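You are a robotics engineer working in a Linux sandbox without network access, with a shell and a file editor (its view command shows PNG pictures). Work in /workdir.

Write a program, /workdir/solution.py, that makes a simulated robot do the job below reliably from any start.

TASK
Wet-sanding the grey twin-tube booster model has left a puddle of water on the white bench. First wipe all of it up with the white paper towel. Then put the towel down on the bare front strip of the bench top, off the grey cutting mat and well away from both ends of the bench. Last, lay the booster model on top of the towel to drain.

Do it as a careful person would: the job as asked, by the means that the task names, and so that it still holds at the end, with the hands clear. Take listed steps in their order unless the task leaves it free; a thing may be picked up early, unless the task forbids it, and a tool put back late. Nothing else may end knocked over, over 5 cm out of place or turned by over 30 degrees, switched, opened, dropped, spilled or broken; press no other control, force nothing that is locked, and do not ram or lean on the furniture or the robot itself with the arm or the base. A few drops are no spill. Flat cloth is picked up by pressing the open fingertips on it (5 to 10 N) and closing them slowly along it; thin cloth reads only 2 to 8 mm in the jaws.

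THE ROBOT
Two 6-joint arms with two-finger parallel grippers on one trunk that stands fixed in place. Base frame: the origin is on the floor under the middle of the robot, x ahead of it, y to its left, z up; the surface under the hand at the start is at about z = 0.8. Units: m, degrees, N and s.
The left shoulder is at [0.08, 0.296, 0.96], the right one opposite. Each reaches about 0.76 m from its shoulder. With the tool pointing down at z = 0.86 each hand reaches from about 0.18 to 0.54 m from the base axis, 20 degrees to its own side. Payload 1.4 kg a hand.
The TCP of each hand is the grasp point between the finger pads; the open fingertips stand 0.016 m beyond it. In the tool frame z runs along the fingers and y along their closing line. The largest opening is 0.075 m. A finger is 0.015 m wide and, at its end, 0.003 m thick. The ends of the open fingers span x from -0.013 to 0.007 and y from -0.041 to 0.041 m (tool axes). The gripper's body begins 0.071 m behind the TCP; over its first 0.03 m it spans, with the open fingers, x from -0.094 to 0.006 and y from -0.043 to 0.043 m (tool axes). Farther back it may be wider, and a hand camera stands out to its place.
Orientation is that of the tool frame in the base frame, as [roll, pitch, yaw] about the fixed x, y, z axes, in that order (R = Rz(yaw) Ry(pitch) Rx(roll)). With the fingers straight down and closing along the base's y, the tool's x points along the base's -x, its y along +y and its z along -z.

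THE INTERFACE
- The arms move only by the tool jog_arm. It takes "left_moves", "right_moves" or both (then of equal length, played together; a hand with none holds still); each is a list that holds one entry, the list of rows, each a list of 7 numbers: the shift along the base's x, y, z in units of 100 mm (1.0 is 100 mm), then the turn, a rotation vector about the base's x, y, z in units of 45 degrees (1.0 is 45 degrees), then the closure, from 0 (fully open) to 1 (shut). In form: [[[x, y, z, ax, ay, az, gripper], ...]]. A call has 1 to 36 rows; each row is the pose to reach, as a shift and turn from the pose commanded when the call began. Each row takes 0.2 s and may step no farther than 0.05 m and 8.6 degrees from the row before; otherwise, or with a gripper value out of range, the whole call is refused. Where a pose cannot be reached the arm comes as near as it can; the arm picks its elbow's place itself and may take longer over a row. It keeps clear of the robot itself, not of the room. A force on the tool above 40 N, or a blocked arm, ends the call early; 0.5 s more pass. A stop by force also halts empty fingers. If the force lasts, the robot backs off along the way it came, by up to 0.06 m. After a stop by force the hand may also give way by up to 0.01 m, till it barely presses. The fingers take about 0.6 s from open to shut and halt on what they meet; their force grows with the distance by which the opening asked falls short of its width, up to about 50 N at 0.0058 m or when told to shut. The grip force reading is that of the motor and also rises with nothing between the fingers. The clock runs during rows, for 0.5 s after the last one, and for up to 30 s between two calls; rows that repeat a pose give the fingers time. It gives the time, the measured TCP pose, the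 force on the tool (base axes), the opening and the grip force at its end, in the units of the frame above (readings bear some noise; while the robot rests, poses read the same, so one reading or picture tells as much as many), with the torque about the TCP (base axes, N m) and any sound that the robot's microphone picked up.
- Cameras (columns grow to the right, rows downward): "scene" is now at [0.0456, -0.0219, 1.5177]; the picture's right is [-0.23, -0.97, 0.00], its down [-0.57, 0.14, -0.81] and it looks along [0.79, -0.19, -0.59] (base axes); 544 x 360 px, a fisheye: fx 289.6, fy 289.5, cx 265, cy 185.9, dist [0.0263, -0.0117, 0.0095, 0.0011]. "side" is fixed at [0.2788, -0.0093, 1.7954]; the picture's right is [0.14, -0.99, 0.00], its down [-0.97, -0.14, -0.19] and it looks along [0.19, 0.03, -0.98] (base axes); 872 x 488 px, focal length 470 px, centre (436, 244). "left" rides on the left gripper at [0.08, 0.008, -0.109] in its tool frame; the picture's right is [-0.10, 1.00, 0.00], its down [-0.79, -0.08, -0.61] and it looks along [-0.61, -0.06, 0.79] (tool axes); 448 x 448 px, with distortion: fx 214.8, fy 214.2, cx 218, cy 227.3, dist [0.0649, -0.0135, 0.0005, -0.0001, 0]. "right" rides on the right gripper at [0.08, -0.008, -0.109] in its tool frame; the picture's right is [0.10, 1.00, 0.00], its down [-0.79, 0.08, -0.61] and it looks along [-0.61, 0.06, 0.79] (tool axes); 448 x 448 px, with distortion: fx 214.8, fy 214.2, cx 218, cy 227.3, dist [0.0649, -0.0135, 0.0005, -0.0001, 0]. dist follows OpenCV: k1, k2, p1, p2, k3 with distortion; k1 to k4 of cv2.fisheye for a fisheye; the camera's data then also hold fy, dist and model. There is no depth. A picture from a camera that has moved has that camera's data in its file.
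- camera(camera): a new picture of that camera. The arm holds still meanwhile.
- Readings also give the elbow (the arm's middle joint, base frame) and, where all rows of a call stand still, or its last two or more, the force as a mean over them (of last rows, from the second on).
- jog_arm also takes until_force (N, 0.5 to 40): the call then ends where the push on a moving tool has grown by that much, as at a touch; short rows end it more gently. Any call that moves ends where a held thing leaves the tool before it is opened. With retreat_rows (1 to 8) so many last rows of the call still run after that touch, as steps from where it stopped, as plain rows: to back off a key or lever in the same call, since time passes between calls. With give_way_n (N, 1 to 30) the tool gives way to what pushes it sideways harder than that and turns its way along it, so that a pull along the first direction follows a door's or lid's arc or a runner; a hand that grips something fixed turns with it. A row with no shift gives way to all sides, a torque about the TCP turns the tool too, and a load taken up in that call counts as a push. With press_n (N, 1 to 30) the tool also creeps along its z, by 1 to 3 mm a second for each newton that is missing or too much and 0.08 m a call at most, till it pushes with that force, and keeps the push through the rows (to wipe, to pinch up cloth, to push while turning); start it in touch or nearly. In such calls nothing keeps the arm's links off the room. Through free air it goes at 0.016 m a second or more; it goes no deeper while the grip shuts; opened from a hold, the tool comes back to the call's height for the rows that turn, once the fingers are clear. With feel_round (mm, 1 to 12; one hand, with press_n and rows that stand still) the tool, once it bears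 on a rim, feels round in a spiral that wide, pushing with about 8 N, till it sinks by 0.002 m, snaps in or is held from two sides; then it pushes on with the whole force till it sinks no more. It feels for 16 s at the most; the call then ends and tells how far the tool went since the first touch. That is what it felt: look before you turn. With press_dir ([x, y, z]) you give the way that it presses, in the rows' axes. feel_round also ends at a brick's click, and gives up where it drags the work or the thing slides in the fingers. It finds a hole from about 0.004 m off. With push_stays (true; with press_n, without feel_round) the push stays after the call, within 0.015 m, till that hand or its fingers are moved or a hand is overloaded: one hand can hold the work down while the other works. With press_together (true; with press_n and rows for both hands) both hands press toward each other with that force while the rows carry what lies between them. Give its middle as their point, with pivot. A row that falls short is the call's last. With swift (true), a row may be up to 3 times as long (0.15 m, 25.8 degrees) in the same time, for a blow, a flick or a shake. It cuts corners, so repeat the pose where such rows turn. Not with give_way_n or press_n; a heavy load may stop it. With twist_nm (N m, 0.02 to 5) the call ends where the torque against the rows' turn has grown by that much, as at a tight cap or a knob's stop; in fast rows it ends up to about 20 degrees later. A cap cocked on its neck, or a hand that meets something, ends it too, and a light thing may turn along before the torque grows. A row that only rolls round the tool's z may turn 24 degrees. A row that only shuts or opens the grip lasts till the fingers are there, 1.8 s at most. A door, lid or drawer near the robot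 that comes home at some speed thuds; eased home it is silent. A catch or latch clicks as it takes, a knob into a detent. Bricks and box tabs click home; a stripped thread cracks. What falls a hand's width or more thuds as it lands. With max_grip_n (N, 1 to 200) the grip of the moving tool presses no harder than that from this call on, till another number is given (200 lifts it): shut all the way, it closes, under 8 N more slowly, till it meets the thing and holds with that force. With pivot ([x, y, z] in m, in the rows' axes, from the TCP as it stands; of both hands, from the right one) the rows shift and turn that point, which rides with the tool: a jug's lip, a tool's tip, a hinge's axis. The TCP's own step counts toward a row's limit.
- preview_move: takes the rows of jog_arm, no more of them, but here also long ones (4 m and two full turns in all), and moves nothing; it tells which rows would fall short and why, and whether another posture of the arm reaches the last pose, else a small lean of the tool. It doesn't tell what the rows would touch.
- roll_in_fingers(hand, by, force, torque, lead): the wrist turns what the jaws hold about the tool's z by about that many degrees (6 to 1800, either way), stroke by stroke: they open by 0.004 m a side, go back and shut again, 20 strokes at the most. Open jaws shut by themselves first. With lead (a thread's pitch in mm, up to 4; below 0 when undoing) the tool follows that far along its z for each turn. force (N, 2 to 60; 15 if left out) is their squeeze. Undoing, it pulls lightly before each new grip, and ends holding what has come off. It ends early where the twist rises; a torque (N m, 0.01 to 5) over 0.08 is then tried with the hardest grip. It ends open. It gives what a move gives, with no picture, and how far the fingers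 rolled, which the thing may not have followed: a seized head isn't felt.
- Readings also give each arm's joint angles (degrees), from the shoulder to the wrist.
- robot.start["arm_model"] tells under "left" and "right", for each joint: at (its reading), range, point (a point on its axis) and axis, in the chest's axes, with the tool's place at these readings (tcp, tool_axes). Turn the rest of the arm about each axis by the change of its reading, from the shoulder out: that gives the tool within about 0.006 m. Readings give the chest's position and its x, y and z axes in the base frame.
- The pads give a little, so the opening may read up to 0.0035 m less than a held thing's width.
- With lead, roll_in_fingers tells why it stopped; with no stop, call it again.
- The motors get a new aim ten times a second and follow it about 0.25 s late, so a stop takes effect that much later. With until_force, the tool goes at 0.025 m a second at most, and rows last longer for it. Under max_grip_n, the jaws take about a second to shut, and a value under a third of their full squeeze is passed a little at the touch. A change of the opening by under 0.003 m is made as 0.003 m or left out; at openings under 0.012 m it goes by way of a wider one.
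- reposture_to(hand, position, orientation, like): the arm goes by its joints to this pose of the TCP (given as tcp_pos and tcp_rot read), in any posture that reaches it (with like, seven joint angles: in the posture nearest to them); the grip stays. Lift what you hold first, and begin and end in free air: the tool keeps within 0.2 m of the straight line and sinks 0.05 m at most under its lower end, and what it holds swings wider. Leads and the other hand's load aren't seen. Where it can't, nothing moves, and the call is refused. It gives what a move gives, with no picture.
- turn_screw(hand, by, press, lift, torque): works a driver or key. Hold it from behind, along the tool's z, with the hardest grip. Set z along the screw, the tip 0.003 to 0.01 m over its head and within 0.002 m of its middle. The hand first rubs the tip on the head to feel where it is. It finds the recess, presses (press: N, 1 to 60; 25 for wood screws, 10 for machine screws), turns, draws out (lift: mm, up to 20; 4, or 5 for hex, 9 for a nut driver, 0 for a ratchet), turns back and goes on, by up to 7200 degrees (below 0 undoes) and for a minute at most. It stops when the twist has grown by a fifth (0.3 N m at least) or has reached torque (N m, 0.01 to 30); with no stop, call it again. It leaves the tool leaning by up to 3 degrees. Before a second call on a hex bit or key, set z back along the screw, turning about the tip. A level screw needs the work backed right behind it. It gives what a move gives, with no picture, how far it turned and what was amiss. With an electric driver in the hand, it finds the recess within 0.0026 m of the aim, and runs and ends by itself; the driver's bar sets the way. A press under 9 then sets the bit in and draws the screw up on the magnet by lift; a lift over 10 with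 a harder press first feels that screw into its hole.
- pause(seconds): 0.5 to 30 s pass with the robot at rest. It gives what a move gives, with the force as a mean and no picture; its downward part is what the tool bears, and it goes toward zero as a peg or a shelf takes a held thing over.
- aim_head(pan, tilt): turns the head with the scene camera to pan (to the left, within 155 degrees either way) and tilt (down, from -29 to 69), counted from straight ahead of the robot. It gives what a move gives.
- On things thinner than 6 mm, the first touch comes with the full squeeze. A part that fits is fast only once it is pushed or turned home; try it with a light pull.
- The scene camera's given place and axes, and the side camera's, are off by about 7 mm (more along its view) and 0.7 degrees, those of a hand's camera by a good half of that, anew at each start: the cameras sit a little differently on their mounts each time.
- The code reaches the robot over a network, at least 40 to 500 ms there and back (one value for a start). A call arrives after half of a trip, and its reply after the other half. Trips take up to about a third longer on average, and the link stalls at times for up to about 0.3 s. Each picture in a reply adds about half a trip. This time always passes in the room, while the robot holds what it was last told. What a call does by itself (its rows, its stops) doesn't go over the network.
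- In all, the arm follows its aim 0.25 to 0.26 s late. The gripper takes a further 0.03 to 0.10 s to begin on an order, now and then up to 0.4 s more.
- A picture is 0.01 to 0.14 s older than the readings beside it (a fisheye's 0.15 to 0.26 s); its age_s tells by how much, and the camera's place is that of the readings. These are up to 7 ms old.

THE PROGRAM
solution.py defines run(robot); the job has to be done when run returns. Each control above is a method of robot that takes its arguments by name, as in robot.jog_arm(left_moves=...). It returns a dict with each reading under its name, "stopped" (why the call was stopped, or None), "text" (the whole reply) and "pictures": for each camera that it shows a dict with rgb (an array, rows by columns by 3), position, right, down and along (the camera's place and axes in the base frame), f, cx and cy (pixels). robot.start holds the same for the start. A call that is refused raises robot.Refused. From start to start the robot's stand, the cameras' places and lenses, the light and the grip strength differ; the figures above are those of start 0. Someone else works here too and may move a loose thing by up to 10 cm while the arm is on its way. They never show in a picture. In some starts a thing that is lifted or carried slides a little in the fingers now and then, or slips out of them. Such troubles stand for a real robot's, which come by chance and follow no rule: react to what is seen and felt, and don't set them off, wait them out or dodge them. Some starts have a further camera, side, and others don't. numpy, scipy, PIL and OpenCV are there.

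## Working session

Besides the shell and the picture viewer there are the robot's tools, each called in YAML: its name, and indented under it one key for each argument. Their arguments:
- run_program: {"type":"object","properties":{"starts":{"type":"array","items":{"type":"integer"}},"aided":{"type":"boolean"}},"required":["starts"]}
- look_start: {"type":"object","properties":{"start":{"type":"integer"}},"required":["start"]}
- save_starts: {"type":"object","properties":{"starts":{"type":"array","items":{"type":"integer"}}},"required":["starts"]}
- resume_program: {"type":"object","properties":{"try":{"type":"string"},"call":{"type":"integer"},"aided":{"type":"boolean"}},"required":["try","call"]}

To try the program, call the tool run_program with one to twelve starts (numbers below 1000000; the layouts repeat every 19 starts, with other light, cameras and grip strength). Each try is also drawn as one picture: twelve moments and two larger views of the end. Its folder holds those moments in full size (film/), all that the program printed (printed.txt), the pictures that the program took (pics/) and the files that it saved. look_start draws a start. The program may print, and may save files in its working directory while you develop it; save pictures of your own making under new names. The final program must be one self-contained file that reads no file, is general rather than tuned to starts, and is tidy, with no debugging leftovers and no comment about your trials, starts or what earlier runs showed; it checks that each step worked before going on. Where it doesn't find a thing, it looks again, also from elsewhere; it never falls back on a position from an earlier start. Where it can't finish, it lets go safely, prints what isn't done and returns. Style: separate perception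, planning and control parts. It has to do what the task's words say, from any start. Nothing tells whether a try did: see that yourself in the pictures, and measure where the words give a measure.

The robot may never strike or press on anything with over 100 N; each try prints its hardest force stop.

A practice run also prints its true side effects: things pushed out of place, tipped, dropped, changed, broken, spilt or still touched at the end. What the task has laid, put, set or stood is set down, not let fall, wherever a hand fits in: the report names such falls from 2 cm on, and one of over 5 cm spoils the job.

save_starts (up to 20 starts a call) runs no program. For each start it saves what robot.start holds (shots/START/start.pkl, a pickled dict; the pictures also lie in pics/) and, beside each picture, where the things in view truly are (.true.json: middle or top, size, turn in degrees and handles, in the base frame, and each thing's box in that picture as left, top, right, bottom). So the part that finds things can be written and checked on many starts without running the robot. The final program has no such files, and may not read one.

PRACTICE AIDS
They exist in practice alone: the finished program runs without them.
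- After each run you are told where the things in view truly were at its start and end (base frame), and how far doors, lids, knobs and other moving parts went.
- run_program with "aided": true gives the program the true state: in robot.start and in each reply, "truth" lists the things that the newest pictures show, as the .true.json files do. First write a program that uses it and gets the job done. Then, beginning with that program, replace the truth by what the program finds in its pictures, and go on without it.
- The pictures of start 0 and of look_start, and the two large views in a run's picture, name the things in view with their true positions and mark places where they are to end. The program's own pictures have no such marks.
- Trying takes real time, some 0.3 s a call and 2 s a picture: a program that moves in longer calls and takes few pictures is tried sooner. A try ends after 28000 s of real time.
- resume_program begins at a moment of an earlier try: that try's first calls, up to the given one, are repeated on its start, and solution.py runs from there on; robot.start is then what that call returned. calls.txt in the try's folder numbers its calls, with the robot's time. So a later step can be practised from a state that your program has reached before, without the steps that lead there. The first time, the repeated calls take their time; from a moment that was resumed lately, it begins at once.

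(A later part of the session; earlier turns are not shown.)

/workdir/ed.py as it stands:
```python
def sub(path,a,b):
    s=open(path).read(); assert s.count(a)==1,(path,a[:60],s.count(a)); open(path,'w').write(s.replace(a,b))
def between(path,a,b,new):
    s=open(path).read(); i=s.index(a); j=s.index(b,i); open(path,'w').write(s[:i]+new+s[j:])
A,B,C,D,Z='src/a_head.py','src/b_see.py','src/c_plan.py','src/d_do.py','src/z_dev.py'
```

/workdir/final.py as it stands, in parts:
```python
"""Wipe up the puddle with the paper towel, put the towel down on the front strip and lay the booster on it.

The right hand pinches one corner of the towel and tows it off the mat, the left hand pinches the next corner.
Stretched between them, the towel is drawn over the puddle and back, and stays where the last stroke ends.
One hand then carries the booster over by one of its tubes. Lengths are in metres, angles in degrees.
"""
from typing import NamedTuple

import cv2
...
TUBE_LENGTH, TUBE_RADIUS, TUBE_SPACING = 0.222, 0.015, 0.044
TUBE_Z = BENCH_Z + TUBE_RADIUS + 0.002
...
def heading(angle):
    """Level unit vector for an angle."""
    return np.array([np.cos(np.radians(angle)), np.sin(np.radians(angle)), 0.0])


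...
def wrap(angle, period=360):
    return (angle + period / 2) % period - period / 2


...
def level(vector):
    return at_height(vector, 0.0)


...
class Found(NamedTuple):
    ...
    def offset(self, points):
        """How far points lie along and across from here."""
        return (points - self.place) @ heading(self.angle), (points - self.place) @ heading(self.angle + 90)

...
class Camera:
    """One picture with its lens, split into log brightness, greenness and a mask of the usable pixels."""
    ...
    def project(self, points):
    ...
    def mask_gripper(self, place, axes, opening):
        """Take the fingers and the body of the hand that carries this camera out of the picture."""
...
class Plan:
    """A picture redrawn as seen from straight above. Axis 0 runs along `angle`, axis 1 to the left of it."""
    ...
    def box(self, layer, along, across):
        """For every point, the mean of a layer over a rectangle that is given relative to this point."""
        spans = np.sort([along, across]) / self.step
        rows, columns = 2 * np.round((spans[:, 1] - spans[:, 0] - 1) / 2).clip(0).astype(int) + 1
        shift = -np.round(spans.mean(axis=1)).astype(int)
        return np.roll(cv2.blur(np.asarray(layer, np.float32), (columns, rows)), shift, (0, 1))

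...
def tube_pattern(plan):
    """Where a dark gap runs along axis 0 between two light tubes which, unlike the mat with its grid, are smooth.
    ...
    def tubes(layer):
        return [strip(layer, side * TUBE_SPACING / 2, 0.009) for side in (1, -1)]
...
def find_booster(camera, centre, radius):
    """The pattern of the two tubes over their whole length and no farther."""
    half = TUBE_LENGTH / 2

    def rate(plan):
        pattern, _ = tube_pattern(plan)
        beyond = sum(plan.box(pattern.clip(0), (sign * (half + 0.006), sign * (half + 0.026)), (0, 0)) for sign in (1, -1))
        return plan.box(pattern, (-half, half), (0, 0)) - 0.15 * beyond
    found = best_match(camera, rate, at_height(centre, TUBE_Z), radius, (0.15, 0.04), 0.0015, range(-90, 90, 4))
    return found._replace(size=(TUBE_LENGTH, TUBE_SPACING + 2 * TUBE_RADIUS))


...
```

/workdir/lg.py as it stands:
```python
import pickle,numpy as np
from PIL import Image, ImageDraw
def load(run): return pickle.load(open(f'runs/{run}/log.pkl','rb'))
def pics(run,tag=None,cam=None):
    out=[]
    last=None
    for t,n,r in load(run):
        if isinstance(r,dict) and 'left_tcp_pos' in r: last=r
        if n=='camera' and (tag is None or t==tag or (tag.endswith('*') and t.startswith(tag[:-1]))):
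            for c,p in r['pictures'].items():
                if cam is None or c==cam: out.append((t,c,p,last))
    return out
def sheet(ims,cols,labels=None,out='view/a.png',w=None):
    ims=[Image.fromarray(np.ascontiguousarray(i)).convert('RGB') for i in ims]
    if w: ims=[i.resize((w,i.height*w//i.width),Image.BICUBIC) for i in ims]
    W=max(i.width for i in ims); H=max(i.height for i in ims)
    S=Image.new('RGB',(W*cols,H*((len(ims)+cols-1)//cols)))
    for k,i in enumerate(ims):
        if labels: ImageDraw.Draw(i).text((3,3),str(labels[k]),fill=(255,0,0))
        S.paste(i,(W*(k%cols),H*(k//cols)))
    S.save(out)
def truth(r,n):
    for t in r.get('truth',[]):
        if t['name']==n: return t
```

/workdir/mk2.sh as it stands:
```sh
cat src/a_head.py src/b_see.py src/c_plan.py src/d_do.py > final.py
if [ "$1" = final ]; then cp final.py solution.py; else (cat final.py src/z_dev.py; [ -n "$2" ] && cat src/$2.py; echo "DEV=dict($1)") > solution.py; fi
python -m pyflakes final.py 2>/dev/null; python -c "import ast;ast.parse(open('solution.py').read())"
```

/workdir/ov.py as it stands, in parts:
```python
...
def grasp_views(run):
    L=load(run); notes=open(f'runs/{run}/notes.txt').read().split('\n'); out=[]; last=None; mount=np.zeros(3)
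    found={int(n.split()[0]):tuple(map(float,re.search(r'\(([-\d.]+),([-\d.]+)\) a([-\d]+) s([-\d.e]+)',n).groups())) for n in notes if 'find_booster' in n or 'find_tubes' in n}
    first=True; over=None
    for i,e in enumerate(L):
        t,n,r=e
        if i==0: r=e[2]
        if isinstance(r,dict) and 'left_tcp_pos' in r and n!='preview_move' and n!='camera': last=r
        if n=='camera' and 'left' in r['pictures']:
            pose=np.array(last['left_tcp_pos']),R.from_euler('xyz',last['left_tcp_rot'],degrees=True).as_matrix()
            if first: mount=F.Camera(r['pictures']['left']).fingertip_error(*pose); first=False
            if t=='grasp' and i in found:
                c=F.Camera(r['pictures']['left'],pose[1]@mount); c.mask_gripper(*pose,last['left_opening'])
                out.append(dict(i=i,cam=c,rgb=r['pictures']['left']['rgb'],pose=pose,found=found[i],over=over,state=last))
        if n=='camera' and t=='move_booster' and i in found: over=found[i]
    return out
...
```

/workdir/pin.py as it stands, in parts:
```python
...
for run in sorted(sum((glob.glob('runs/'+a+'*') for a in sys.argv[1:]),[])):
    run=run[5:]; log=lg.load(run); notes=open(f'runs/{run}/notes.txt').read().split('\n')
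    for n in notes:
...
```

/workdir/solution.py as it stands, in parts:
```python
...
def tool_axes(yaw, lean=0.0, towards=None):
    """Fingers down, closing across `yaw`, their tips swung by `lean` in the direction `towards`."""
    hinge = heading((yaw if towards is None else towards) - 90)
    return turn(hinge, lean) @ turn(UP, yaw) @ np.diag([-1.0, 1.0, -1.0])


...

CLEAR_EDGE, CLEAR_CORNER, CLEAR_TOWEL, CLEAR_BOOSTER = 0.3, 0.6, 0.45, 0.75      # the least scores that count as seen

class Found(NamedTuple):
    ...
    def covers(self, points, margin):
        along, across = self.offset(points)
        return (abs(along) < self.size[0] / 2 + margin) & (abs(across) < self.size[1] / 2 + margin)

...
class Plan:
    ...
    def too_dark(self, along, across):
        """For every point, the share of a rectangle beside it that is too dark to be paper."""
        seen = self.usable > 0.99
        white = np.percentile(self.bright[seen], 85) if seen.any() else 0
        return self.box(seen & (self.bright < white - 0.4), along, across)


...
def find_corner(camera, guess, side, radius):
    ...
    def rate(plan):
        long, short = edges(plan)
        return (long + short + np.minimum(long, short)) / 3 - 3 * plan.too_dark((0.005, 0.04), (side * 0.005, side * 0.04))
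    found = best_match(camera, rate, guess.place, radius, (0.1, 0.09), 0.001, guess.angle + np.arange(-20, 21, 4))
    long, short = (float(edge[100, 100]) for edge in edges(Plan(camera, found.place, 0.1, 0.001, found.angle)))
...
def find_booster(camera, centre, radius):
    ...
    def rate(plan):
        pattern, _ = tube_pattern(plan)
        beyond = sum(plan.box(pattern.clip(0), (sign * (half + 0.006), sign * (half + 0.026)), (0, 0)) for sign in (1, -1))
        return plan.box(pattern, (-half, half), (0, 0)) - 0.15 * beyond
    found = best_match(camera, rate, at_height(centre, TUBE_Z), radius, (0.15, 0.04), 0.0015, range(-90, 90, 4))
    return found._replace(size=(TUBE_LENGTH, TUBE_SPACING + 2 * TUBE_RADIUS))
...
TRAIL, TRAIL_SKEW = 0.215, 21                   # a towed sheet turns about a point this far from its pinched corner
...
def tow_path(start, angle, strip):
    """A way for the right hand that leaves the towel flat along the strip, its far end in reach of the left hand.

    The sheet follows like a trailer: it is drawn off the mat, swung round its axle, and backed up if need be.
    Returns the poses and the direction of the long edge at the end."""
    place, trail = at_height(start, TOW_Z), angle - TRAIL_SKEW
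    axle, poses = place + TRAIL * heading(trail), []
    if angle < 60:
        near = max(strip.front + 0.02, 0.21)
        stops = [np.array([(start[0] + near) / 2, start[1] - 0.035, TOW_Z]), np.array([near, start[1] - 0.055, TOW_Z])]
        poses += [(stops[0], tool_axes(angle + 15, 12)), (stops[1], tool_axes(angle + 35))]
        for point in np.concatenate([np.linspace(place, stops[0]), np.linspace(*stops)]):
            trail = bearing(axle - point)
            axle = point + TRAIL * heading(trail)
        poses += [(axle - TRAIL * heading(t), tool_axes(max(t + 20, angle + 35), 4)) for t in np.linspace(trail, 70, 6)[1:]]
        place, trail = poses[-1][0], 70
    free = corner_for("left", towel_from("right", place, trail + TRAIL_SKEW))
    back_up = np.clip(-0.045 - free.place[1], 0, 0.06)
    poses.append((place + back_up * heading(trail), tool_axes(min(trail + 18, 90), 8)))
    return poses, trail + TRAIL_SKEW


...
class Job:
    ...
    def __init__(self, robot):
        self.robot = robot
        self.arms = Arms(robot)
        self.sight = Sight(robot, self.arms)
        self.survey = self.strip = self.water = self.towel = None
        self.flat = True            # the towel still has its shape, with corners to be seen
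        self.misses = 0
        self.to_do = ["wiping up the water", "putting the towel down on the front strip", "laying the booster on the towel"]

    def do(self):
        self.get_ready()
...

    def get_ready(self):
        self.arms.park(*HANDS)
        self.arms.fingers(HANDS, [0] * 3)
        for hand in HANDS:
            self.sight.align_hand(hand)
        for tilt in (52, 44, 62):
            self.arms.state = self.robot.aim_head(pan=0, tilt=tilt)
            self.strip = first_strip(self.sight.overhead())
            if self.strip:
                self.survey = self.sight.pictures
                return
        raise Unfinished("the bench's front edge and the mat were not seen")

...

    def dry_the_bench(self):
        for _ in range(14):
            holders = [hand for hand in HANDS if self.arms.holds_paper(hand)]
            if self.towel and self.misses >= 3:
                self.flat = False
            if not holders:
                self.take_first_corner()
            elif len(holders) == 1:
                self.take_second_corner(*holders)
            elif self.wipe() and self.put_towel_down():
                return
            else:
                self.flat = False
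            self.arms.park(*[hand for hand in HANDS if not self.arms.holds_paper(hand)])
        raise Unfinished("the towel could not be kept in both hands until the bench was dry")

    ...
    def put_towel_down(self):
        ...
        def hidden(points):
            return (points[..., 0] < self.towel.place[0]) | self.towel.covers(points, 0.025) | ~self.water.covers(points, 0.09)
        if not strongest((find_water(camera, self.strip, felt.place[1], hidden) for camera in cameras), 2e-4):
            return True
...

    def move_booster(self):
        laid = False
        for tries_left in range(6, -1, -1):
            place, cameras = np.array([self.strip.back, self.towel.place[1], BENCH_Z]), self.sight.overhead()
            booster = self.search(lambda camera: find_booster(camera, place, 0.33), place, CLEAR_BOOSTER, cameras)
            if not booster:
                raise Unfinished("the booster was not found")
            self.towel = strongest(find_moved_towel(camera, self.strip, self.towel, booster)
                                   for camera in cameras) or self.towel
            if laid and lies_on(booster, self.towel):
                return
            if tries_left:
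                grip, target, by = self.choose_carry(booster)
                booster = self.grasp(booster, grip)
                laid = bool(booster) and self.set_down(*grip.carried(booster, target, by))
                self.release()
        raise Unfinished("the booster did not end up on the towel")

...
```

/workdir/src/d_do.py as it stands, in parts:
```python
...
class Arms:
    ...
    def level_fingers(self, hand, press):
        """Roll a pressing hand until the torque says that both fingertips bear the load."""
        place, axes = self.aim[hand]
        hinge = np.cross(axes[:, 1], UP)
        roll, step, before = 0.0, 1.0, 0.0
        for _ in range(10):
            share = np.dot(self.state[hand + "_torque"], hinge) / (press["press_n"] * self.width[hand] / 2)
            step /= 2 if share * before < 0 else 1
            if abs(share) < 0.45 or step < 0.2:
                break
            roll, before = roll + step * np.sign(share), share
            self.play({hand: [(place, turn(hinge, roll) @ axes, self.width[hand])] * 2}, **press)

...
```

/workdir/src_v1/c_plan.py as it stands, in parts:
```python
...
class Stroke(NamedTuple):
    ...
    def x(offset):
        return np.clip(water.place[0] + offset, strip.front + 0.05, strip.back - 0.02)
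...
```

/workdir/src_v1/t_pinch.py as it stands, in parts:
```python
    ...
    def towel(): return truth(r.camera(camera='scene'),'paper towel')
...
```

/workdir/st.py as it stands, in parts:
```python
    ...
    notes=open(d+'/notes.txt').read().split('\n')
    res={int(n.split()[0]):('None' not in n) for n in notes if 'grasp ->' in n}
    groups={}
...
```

```bash
cd /workdir && sed -i 's/if abs(share) < 0.45 or step < 0.2:/if abs(share) < 0.3 or step < 0.2:/' src/d_do.py && cat > t2.py <<'E'
import lg,numpy as np,cv2
from final import *
ims=[];lab=[]
for t,c,p,st in lg.pics('050_start106'):
    if c in('left','right') and t in('pinch','wipe','inspect'):
        if t=='pinch' and c=='right': continue
        cam=Camera(p); pl=Plan(cam,np.array([0.35,0.15,.8]),(0.13,0.16),0.0008)
        b=pl.bright; b=cv2.GaussianBlur(b,(0,0),1)-cv2.GaussianBlur(b,(0,0),15)
        ims.append(np.clip(128+b*1500,0,255).astype(np.uint8)[::-1,::-1]); lab.append(t+c)
for t,c,p,st in lg.pics('050_start106',cam='scene')[:1]:
        cam=Camera(p); pl=Plan(cam,np.array([0.35,0.15,.8]),(0.13,0.16),0.0008)
        b=pl.bright; b=cv2.GaussianBlur(b,(0,0),1)-cv2.GaussianBlur(b,(0,0),15)
        ims.append(np.clip(128+b*1500,0,255).astype(np.uint8)[::-1,::-1]); lab.append(t+c)
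lg.sheet(ims,3,lab)
E
python t2.py
```

```text
(no output)
```

View /workdir/view/a.png

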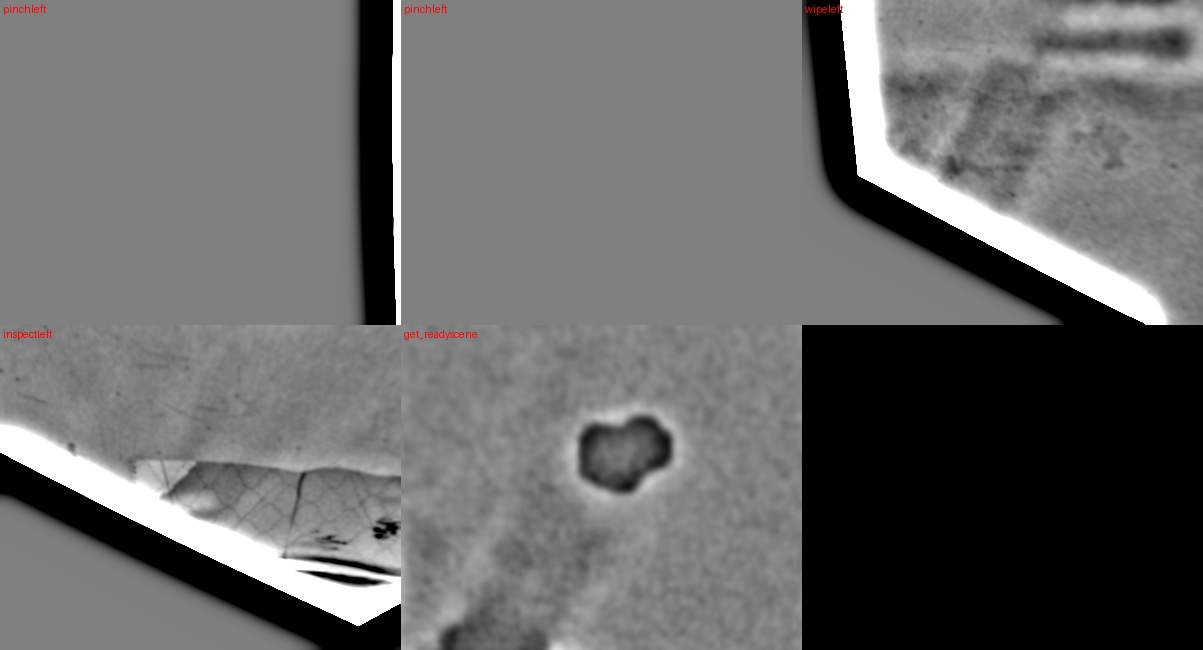

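```bash
cd /workdir && cat > ev15.py <<'E'
import pickle,glob,json,numpy as np
from final import *
from multiprocessing import Pool
def one(s):
    st=pickle.load(open(f'shots/{s}/start.pkl','rb')); out=[]
    for n in('scene','side'):
        if n not in st['pictures']: continue
        tr=json.load(open(glob.glob(f'shots/{s}/pics/*_{n}.true.json')[0]))
        tr=tr if isinstance(tr,list) else tr.get('things',tr)
        b=[t for t in tr if 'booster' in t['name']]
        if not b: continue
        P=np.array(b[0]['middle']); c=Camera(st['pictures'][n]); f=find_booster(c,P,0.06)
        if f.score<.75: continue
        h=heading(54); sl=level(P-c.position)@h/(c.position[2]-TUBE_Z)
        out.append((n,(f.place-P)@h,(f.place-P)@heading(144),sl*TUBE_RADIUS))
    return out
with Pool(2) as p: R=sum(p.map(one,range(100,160)),[])
for n in('scene','side'):
    a=np.array([r[1:] for r in R if r[0]==n]); print(n,len(a),(a.mean(0)*1000).round(1),(a.std(0)*1000).round(1))
E
python ev15.py
```

```text
multiprocessing.pool.RemoteTraceback: 
"""
Traceback (most recent call last):
  File "/workdir/ev15.py", line 12, in one
    P=np.array(b[0]['middle']); c=Camera(st['pictures'][n]); f=find_booster(c,P,0.06)
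               ~~~~^^^^^^^^^^
KeyError: 'middle'
"""

The above exception was the direct cause of the following exception:

Traceback (most recent call last):
  File "/workdir/ev15.py", line 17, in <module>
    with Pool(2) as p: R=sum(p.map(one,range(100,160)),[])
                             ~~~~~^^^^^^^^^^^^^^^^^^^^
KeyError: 'middle'
```

```bash
cd /workdir && python - <<'E'
import json,glob
tr=json.load(open(glob.glob('shots/100/pics/*_scene.true.json')[0]))
tr=tr if isinstance(tr,list) else tr.get('things',tr)
print([t for t in tr if 'booster' in t['name']])
E
head -30 ev9.py
```

```text
[{'name': 'twin booster model', 'centre': [0.603, 0.096, 0.818], 'size': [0.222, 0.075, 0.033], 'yaw': -126.0, 'tilt': 0, 'foot_top_z': [0.802, 0.835], 'box': [162, 102, 236, 148]}]
import pickle,sys
from ov import *
V=pickle.load(open('/tmp/gv.pkl','rb'))
V=[v for v in V if not v['run'].startswith('039') or v['i']<70]
from multiprocessing import Pool
def one(v):
    o=v['over']; O=F.Found(np.array([o[0],o[1],F.TUBE_Z]),o[2])
    outward=F.bearing(O.place-F.SHOULDER['left']); across=F.heading(outward+F.wrap(O.angle+90-outward,180))
    f=F.find_tubes(v['cam'],O,0.06); x,y,a,s=v['found']; old=F.Found(np.array([x,y,F.TUBE_Z]),a)
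    old=F.Found(old.place+old.offset(O.place)[0]*F.heading(a),a)
    return v['run'],v['k'],' %+3.0f/%+3.0f°/%.2f'%(1000*(f.place-O.place)@across,F.wrap(f.angle-O.angle,180),f.score),' %+3.0f/%+3.0f°'%(1000*(old.place-O.place)@across,F.wrap(old.angle-O.angle,180))
with Pool(2) as p: O=p.map(one,V)
rows=[]
for run,k,a,b in O:
    if k==0: rows.append([run,'',''])
    rows[-1][1]+=a; rows[-1][2]+=b
for r in rows: print('%-13s %-46s | %s'%tuple(r))
```

```bash
cd /workdir && sed -i "s/b\[0\]\['middle'\]/b[0]['centre']/" ev15.py && python ev15.py
```

```text
scene 46 [13.  -7.9  9.4] [10.7  9.3  1.1]
side 58 [1.7 0.8 4.1] [6.2 5.4 2.2]
```

```bash
cd /workdir && python - <<'E'
from ed import *
sub(B,'''    return found._replace(size=(TUBE_LENGTH, TUBE_SPACING + 2 * TUBE_RADIUS))
''','''    # The ends are seen on the tubes' tops, which a slanting view shifts away from the camera.
    slant = found.offset(camera.position)[0] / (camera.position[2] - TUBE_Z)
    return found._replace(place=found.place + TUBE_RADIUS * slant * heading(found.angle),
                          size=(TUBE_LENGTH, TUBE_SPACING + 2 * TUBE_RADIUS))
''')
between(A,'"""Wipe up','from typing','''"""Wipe up the puddle with the paper towel, put the towel down on the front strip and lay the booster on it.

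The right hand pinches one corner of the towel and tows it off the mat, the left hand pinches the next corner.
Stretched between them, the towel is drawn over the puddle until the hands' cameras see no more drops, and it is
let go where the last stroke ends. A towel that has slipped is laid out as a band and taken by both ends again.
The left hand then carries the booster over by one of its tubes. Lengths are in metres, angles in degrees.
"""
''')
E
sh mk2.sh final; python ev15.py; awk 'length>120{print FILENAME": "FNR": "length}' src/[a-d]_*.py; python - <<'E'
import ast,re
s=open('/workdir/final.py').read()
t=ast.parse(s)
names=[n.name for n in ast.walk(t) if isinstance(n,(ast.FunctionDef,ast.ClassDef))]
for n in t.body:
    if isinstance(n,ast.Assign):
        names+= [x.id for tg in n.targets for x in ast.walk(tg) if isinstance(x,ast.Name)]
print([n for n in names if len(re.findall(r'\b'+n+r'\b',s))<2])
E
```

```text
scene 46 [ 3.5 -8.1  9.4] [10.7  9.2  1.1]
side 58 [-2.4  0.8  4.1] [5.5 5.4 2.2]
src/b_see.py: 167: 123
src/b_see.py: 200: 123
src/c_plan.py: 66: 124
src/d_do.py: 178: 124
src/d_do.py: 334: 127
['run']
```

```bash
cd /workdir && cat > ev16.py <<'E'
import re,glob,sys,pickle,numpy as np
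from final import *
import lg
D=[]
for run in sorted(glob.glob('runs/04[89]_*')+glob.glob('runs/050_*')):
    run=run[5:]; log=lg.load(run); notes=open(f'runs/{run}/notes.txt').read().split('\n'); k=0
    for n in notes:
        if ' mounts ' in n: mounts=eval(n.split(' mounts ')[1].replace('array','np.array'))
        if 'grasp ->' in n: k=0
        m=re.match(r'(\d+) \S+ grasp find_tubes hand \((\S+),(\S+)\) a(\S+) s(\S+)',n)
        if not m: continue
        i=int(m.group(1)); pic=log[i][2]['pictures']['left']
        st=next(r for t,nn,r in log[i::-1] if isinstance(r,dict) and 'left_tcp_pos' in r)
        place=np.array(st['left_tcp_pos']); axes=Rotation.from_euler('xyz',st['left_tcp_rot'],degrees=True).as_matrix()
        D.append(dict(run=run,k=k,pic=pic,place=place,axes=axes,opening=st['left_opening'],mount=mounts['left']/1000,found=tuple(float(m.group(j)) for j in(2,3,4,5)))); k+=1
pickle.dump(D,open('tubes.pkl','wb'))
ims=[];lab=[]
for d in D[:3]+D[-3:]:
    c=Camera(d['pic'],d['axes']@d['mount']); c.mask_gripper(d['place'],d['axes'],d['opening']); im=np.array(d['pic']['rgb']).copy()
    x,y,a,s=d['found']; P=np.array([x,y,TUBE_Z])
    for t in np.arange(-.11,.111,.055): cv2.circle(im,tuple(int(v) for v in c.project(P+t*heading(a))),3,(255,0,0))
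    ims.append(im); lab.append(f"{d['run']} {d['k']} {s}")
lg.sheet(ims,3,lab)
E
python ev16.py
```

```text
(no output)
```

View /workdir/view/a.png

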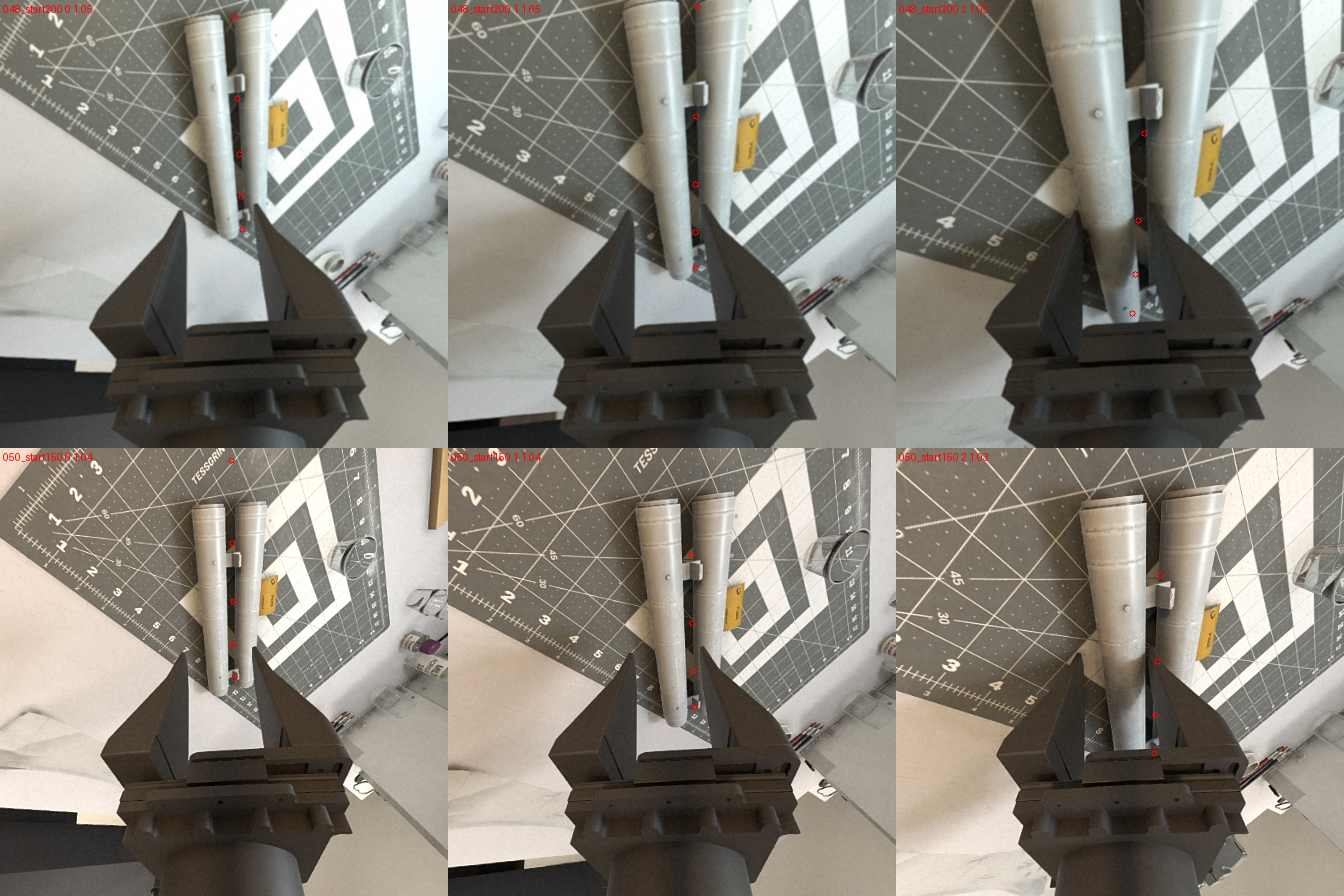

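```bash
cd /workdir && cat > ev17.py <<'E'
import pickle,numpy as np
from final import *
np.set_printoptions(precision=2,suppress=True,linewidth=200)
D=pickle.load(open('tubes.pkl','rb'))
offs=np.array([-.1,-.07,-.05,-.03,0,.03,.05,.07,.1])
R={}
for d in D:
    if d['k']>2 or d['found'][3]<.75: continue
    c=Camera(d['pic'],d['axes']@d['mount']); c.mask_gripper(d['place'],d['axes'],d['opening'])
    x,y,a,s=d['found']; a=wrap(a-54,180)+54; P=np.array([x,y,TUBE_Z])
    if abs(a-54)>15: continue
    p=Plan(c,P,(0.25,0.04),0.001,a); pat,seen=tube_pattern(p)
    for half in(.08,.1):
        sc=(p.box(pat,(-half,half),(0,0))/p.box(seen,(-half,half),(0,0)).clip(.3))[:,37:44].max(1)
        R.setdefault((d['k'],half),[]).append(sc[(250-offs*1000).astype(int)])
print(offs)
for k in sorted(R):
    a=np.array(R[k]); print(k,len(a),'min',a.min(0),'\n           med',np.median(a,0),'\n           max',a.max(0))
E
python ev17.py
```

```text
[-0.1  -0.07 -0.05 -0.03  0.    0.03  0.05  0.07  0.1 ]
(0, 0.08) 29 min [0.54 0.66 0.72 0.79 1.02 1.04 0.96 0.73 0.3 ] 
           med [0.96 0.98 1.   1.   1.05 1.06 1.05 1.05 0.7 ] 
           max [1.04 1.05 1.05 1.06 1.07 1.07 1.07 1.07 0.92]
(0, 0.1) 29 min [0.63 0.72 0.76 0.79 0.89 0.98 0.82 0.56 0.26] 
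           med [0.98 1.   1.   1.   1.05 1.05 1.06 1.05 0.88] 
           max [1.05 1.05 1.05 1.05 1.06 1.07 1.07 1.07 1.05]
(1, 0.08) 29 min [ 0.66  0.76  0.78  0.78  1.02  1.04  0.8   0.35 -0.58] 
           med [1.02 1.03 1.03 1.03 1.06 1.07 1.05 0.6  0.  ] 
           max [1.04 1.04 1.04 1.04 1.07 1.08 1.08 0.72 0.04]
(1, 0.1) 29 min [ 0.73  0.78  0.78  0.78  0.82  0.9   0.63  0.22 -0.2 ] 
           med [1.03 1.03 1.03 1.03 1.04 1.06 1.07 0.84 0.25] 
           max [1.05 1.04 1.04 1.04 1.06 1.07 1.08 0.93 0.37]
(2, 0.08) 29 min [0.83 0.83 0.83 0.83 1.   0.62 0.18 0.   0.  ] 
           med [1.02 1.02 1.02 1.02 1.05 0.76 0.31 0.   0.  ] 
           max [1.03 1.03 1.03 1.03 1.06 0.86 0.42 0.   0.  ]
(2, 0.1) 29 min [0.83 0.83 0.83 0.83 0.83 0.84 0.49 0.14 0.  ] 
           med [1.02 1.02 1.02 1.02 1.02 0.95 0.61 0.25 0.  ] 
           max [1.03 1.03 1.03 1.03 1.03 1.01 0.69 0.33 0.  ]
```

```bash
cd /workdir && python - <<'E'
from ed import *
sub(B,'''        return (long + short + np.minimum(long, short)) / 3 - 3 * plan.too_dark((0.005, 0.04), (side * 0.005, side * 0.04))
''','''        dark = plan.too_dark((0.005, 0.04), (side * 0.005, side * 0.04))
        return (long + short + np.minimum(long, short)) / 3 - 3 * dark
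''')
sub(B,'''        beyond = sum(plan.box(pattern.clip(0), (sign * (half + 0.006), sign * (half + 0.026)), (0, 0)) for sign in (1, -1))
''','''        beyond = sum(plan.box(pattern.clip(0), (sign * (half + 0.006), sign * (half + 0.026)), (0, 0))
                     for sign in (1, -1))
''')
sub(C,'''        poses += [(axle - TRAIL * heading(t), tool_axes(max(t + 20, angle + 35), 4)) for t in np.linspace(trail, 70, 6)[1:]]
''','''        poses += [(axle - TRAIL * heading(swing), tool_axes(max(swing + 20, angle + 35), 4))
                  for swing in np.linspace(trail, 70, 6)[1:]]
''')
sub(D,'''        self.to_do = ["wiping up the water", "putting the towel down on the front strip", "laying the booster on the towel"]
''','''        self.to_do = ["wiping up the water", "putting the towel down on the front strip",
                      "laying the booster on the towel"]
''')
sub(D,'''            return (points[..., 0] < self.towel.place[0]) | self.towel.covers(points, 0.025) | ~self.water.covers(points, 0.09)
''','''            return ((points[..., 0] < self.towel.place[0]) | self.towel.covers(points, 0.025)
                    | ~self.water.covers(points, 0.09))
''')
sub(D,'''        self.misses = 0
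        self.to_do''','''        self.misses = 0             # pinches in a row that caught nothing
        self.to_do''')
sub(D,'''    def dry_the_bench(self):
''','''    def dry_the_bench(self):
        """Get the towel into both hands, wipe and put it down, going on from whatever the hands hold just now."""
''')
sub(D,'''    def move_booster(self):
''','''    def move_booster(self):
        """Look, carry and look again, until the booster is seen to lie on the towel."""
''')
sub(D,'''    def get_ready(self):
''','''    def get_ready(self):
        """Clear the view, check the hands' cameras against their fingers and survey the bench."""
''')
sub(B,"CLEAR_EDGE, CLEAR_CORNER, CLEAR_TOWEL, CLEAR_BOOSTER = 0.3, 0.6, 0.45, 0.75      # the least scores that count as seen","# The least scores that count as seen.\nCLEAR_EDGE, CLEAR_CORNER, CLEAR_TOWEL, CLEAR_BOOSTER = 0.3, 0.6, 0.45, 0.75")
E
sh mk2.sh final; awk 'length>120{print FILENAME": "FNR": "length}' solution.py; grep -n "DEV\|note(\|pickle\|open(" solution.py; wc -l solution.py; grep -n "#" solution.py
```

```text
1058 solution.py
22:FINGERTIP = np.array([0.007, 0.0, 0.016])       # the edge of the fingertips that a leaning hand rests on
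57:# ---------------------------------------------------------------- perception
59:# The least scores that count as seen.
102:        # Paper and water are a little greener than the bench, in sun and shade alike.
262:    # The ends are seen on the tubes' tops, which a slanting view shifts away from the camera.
409:# ---------------------------------------------------------------- planning
414:PINCH_DEPTH, PINCH_INSET = 0.018, 0.031         # of the fingertips' middle, from the short and the long edge
416:TRAIL, TRAIL_SKEW = 0.215, 21                   # a towed sheet turns about a point this far from its pinched corner
417:HANG = 0.11                                     # of the towel below the fingers
418:BAND_LENGTH, BAND_WIDTH = 0.24, 0.07            # of a towel that has hung from one hand
421:FAR_LOOK, NEAR_LOOK = 0.12, 0.05                # how far short of the booster the hand stops to look
563:        middle = at_height(target.place, TUBE_Z) - [0.005, 0, 0]    # the soft arm creeps outward as it touches down
602:# ---------------------------------------------------------------- control
727:        # A straight push makes the soft arm creep outward, so it slants back a little.
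777:        self.flat = True            # the towel still has its shape, with corners to be seen
778:        self.misses = 0             # pinches in a row that caught nothing
818:    # ---- the towel
902:                if not seen and self.misses < 3:        # it may have been moved
948:    # ---- the booster
1005:            if abs(sideways) < 0.007 and short < 0.025:         # else a fingertip stands on a tube
```

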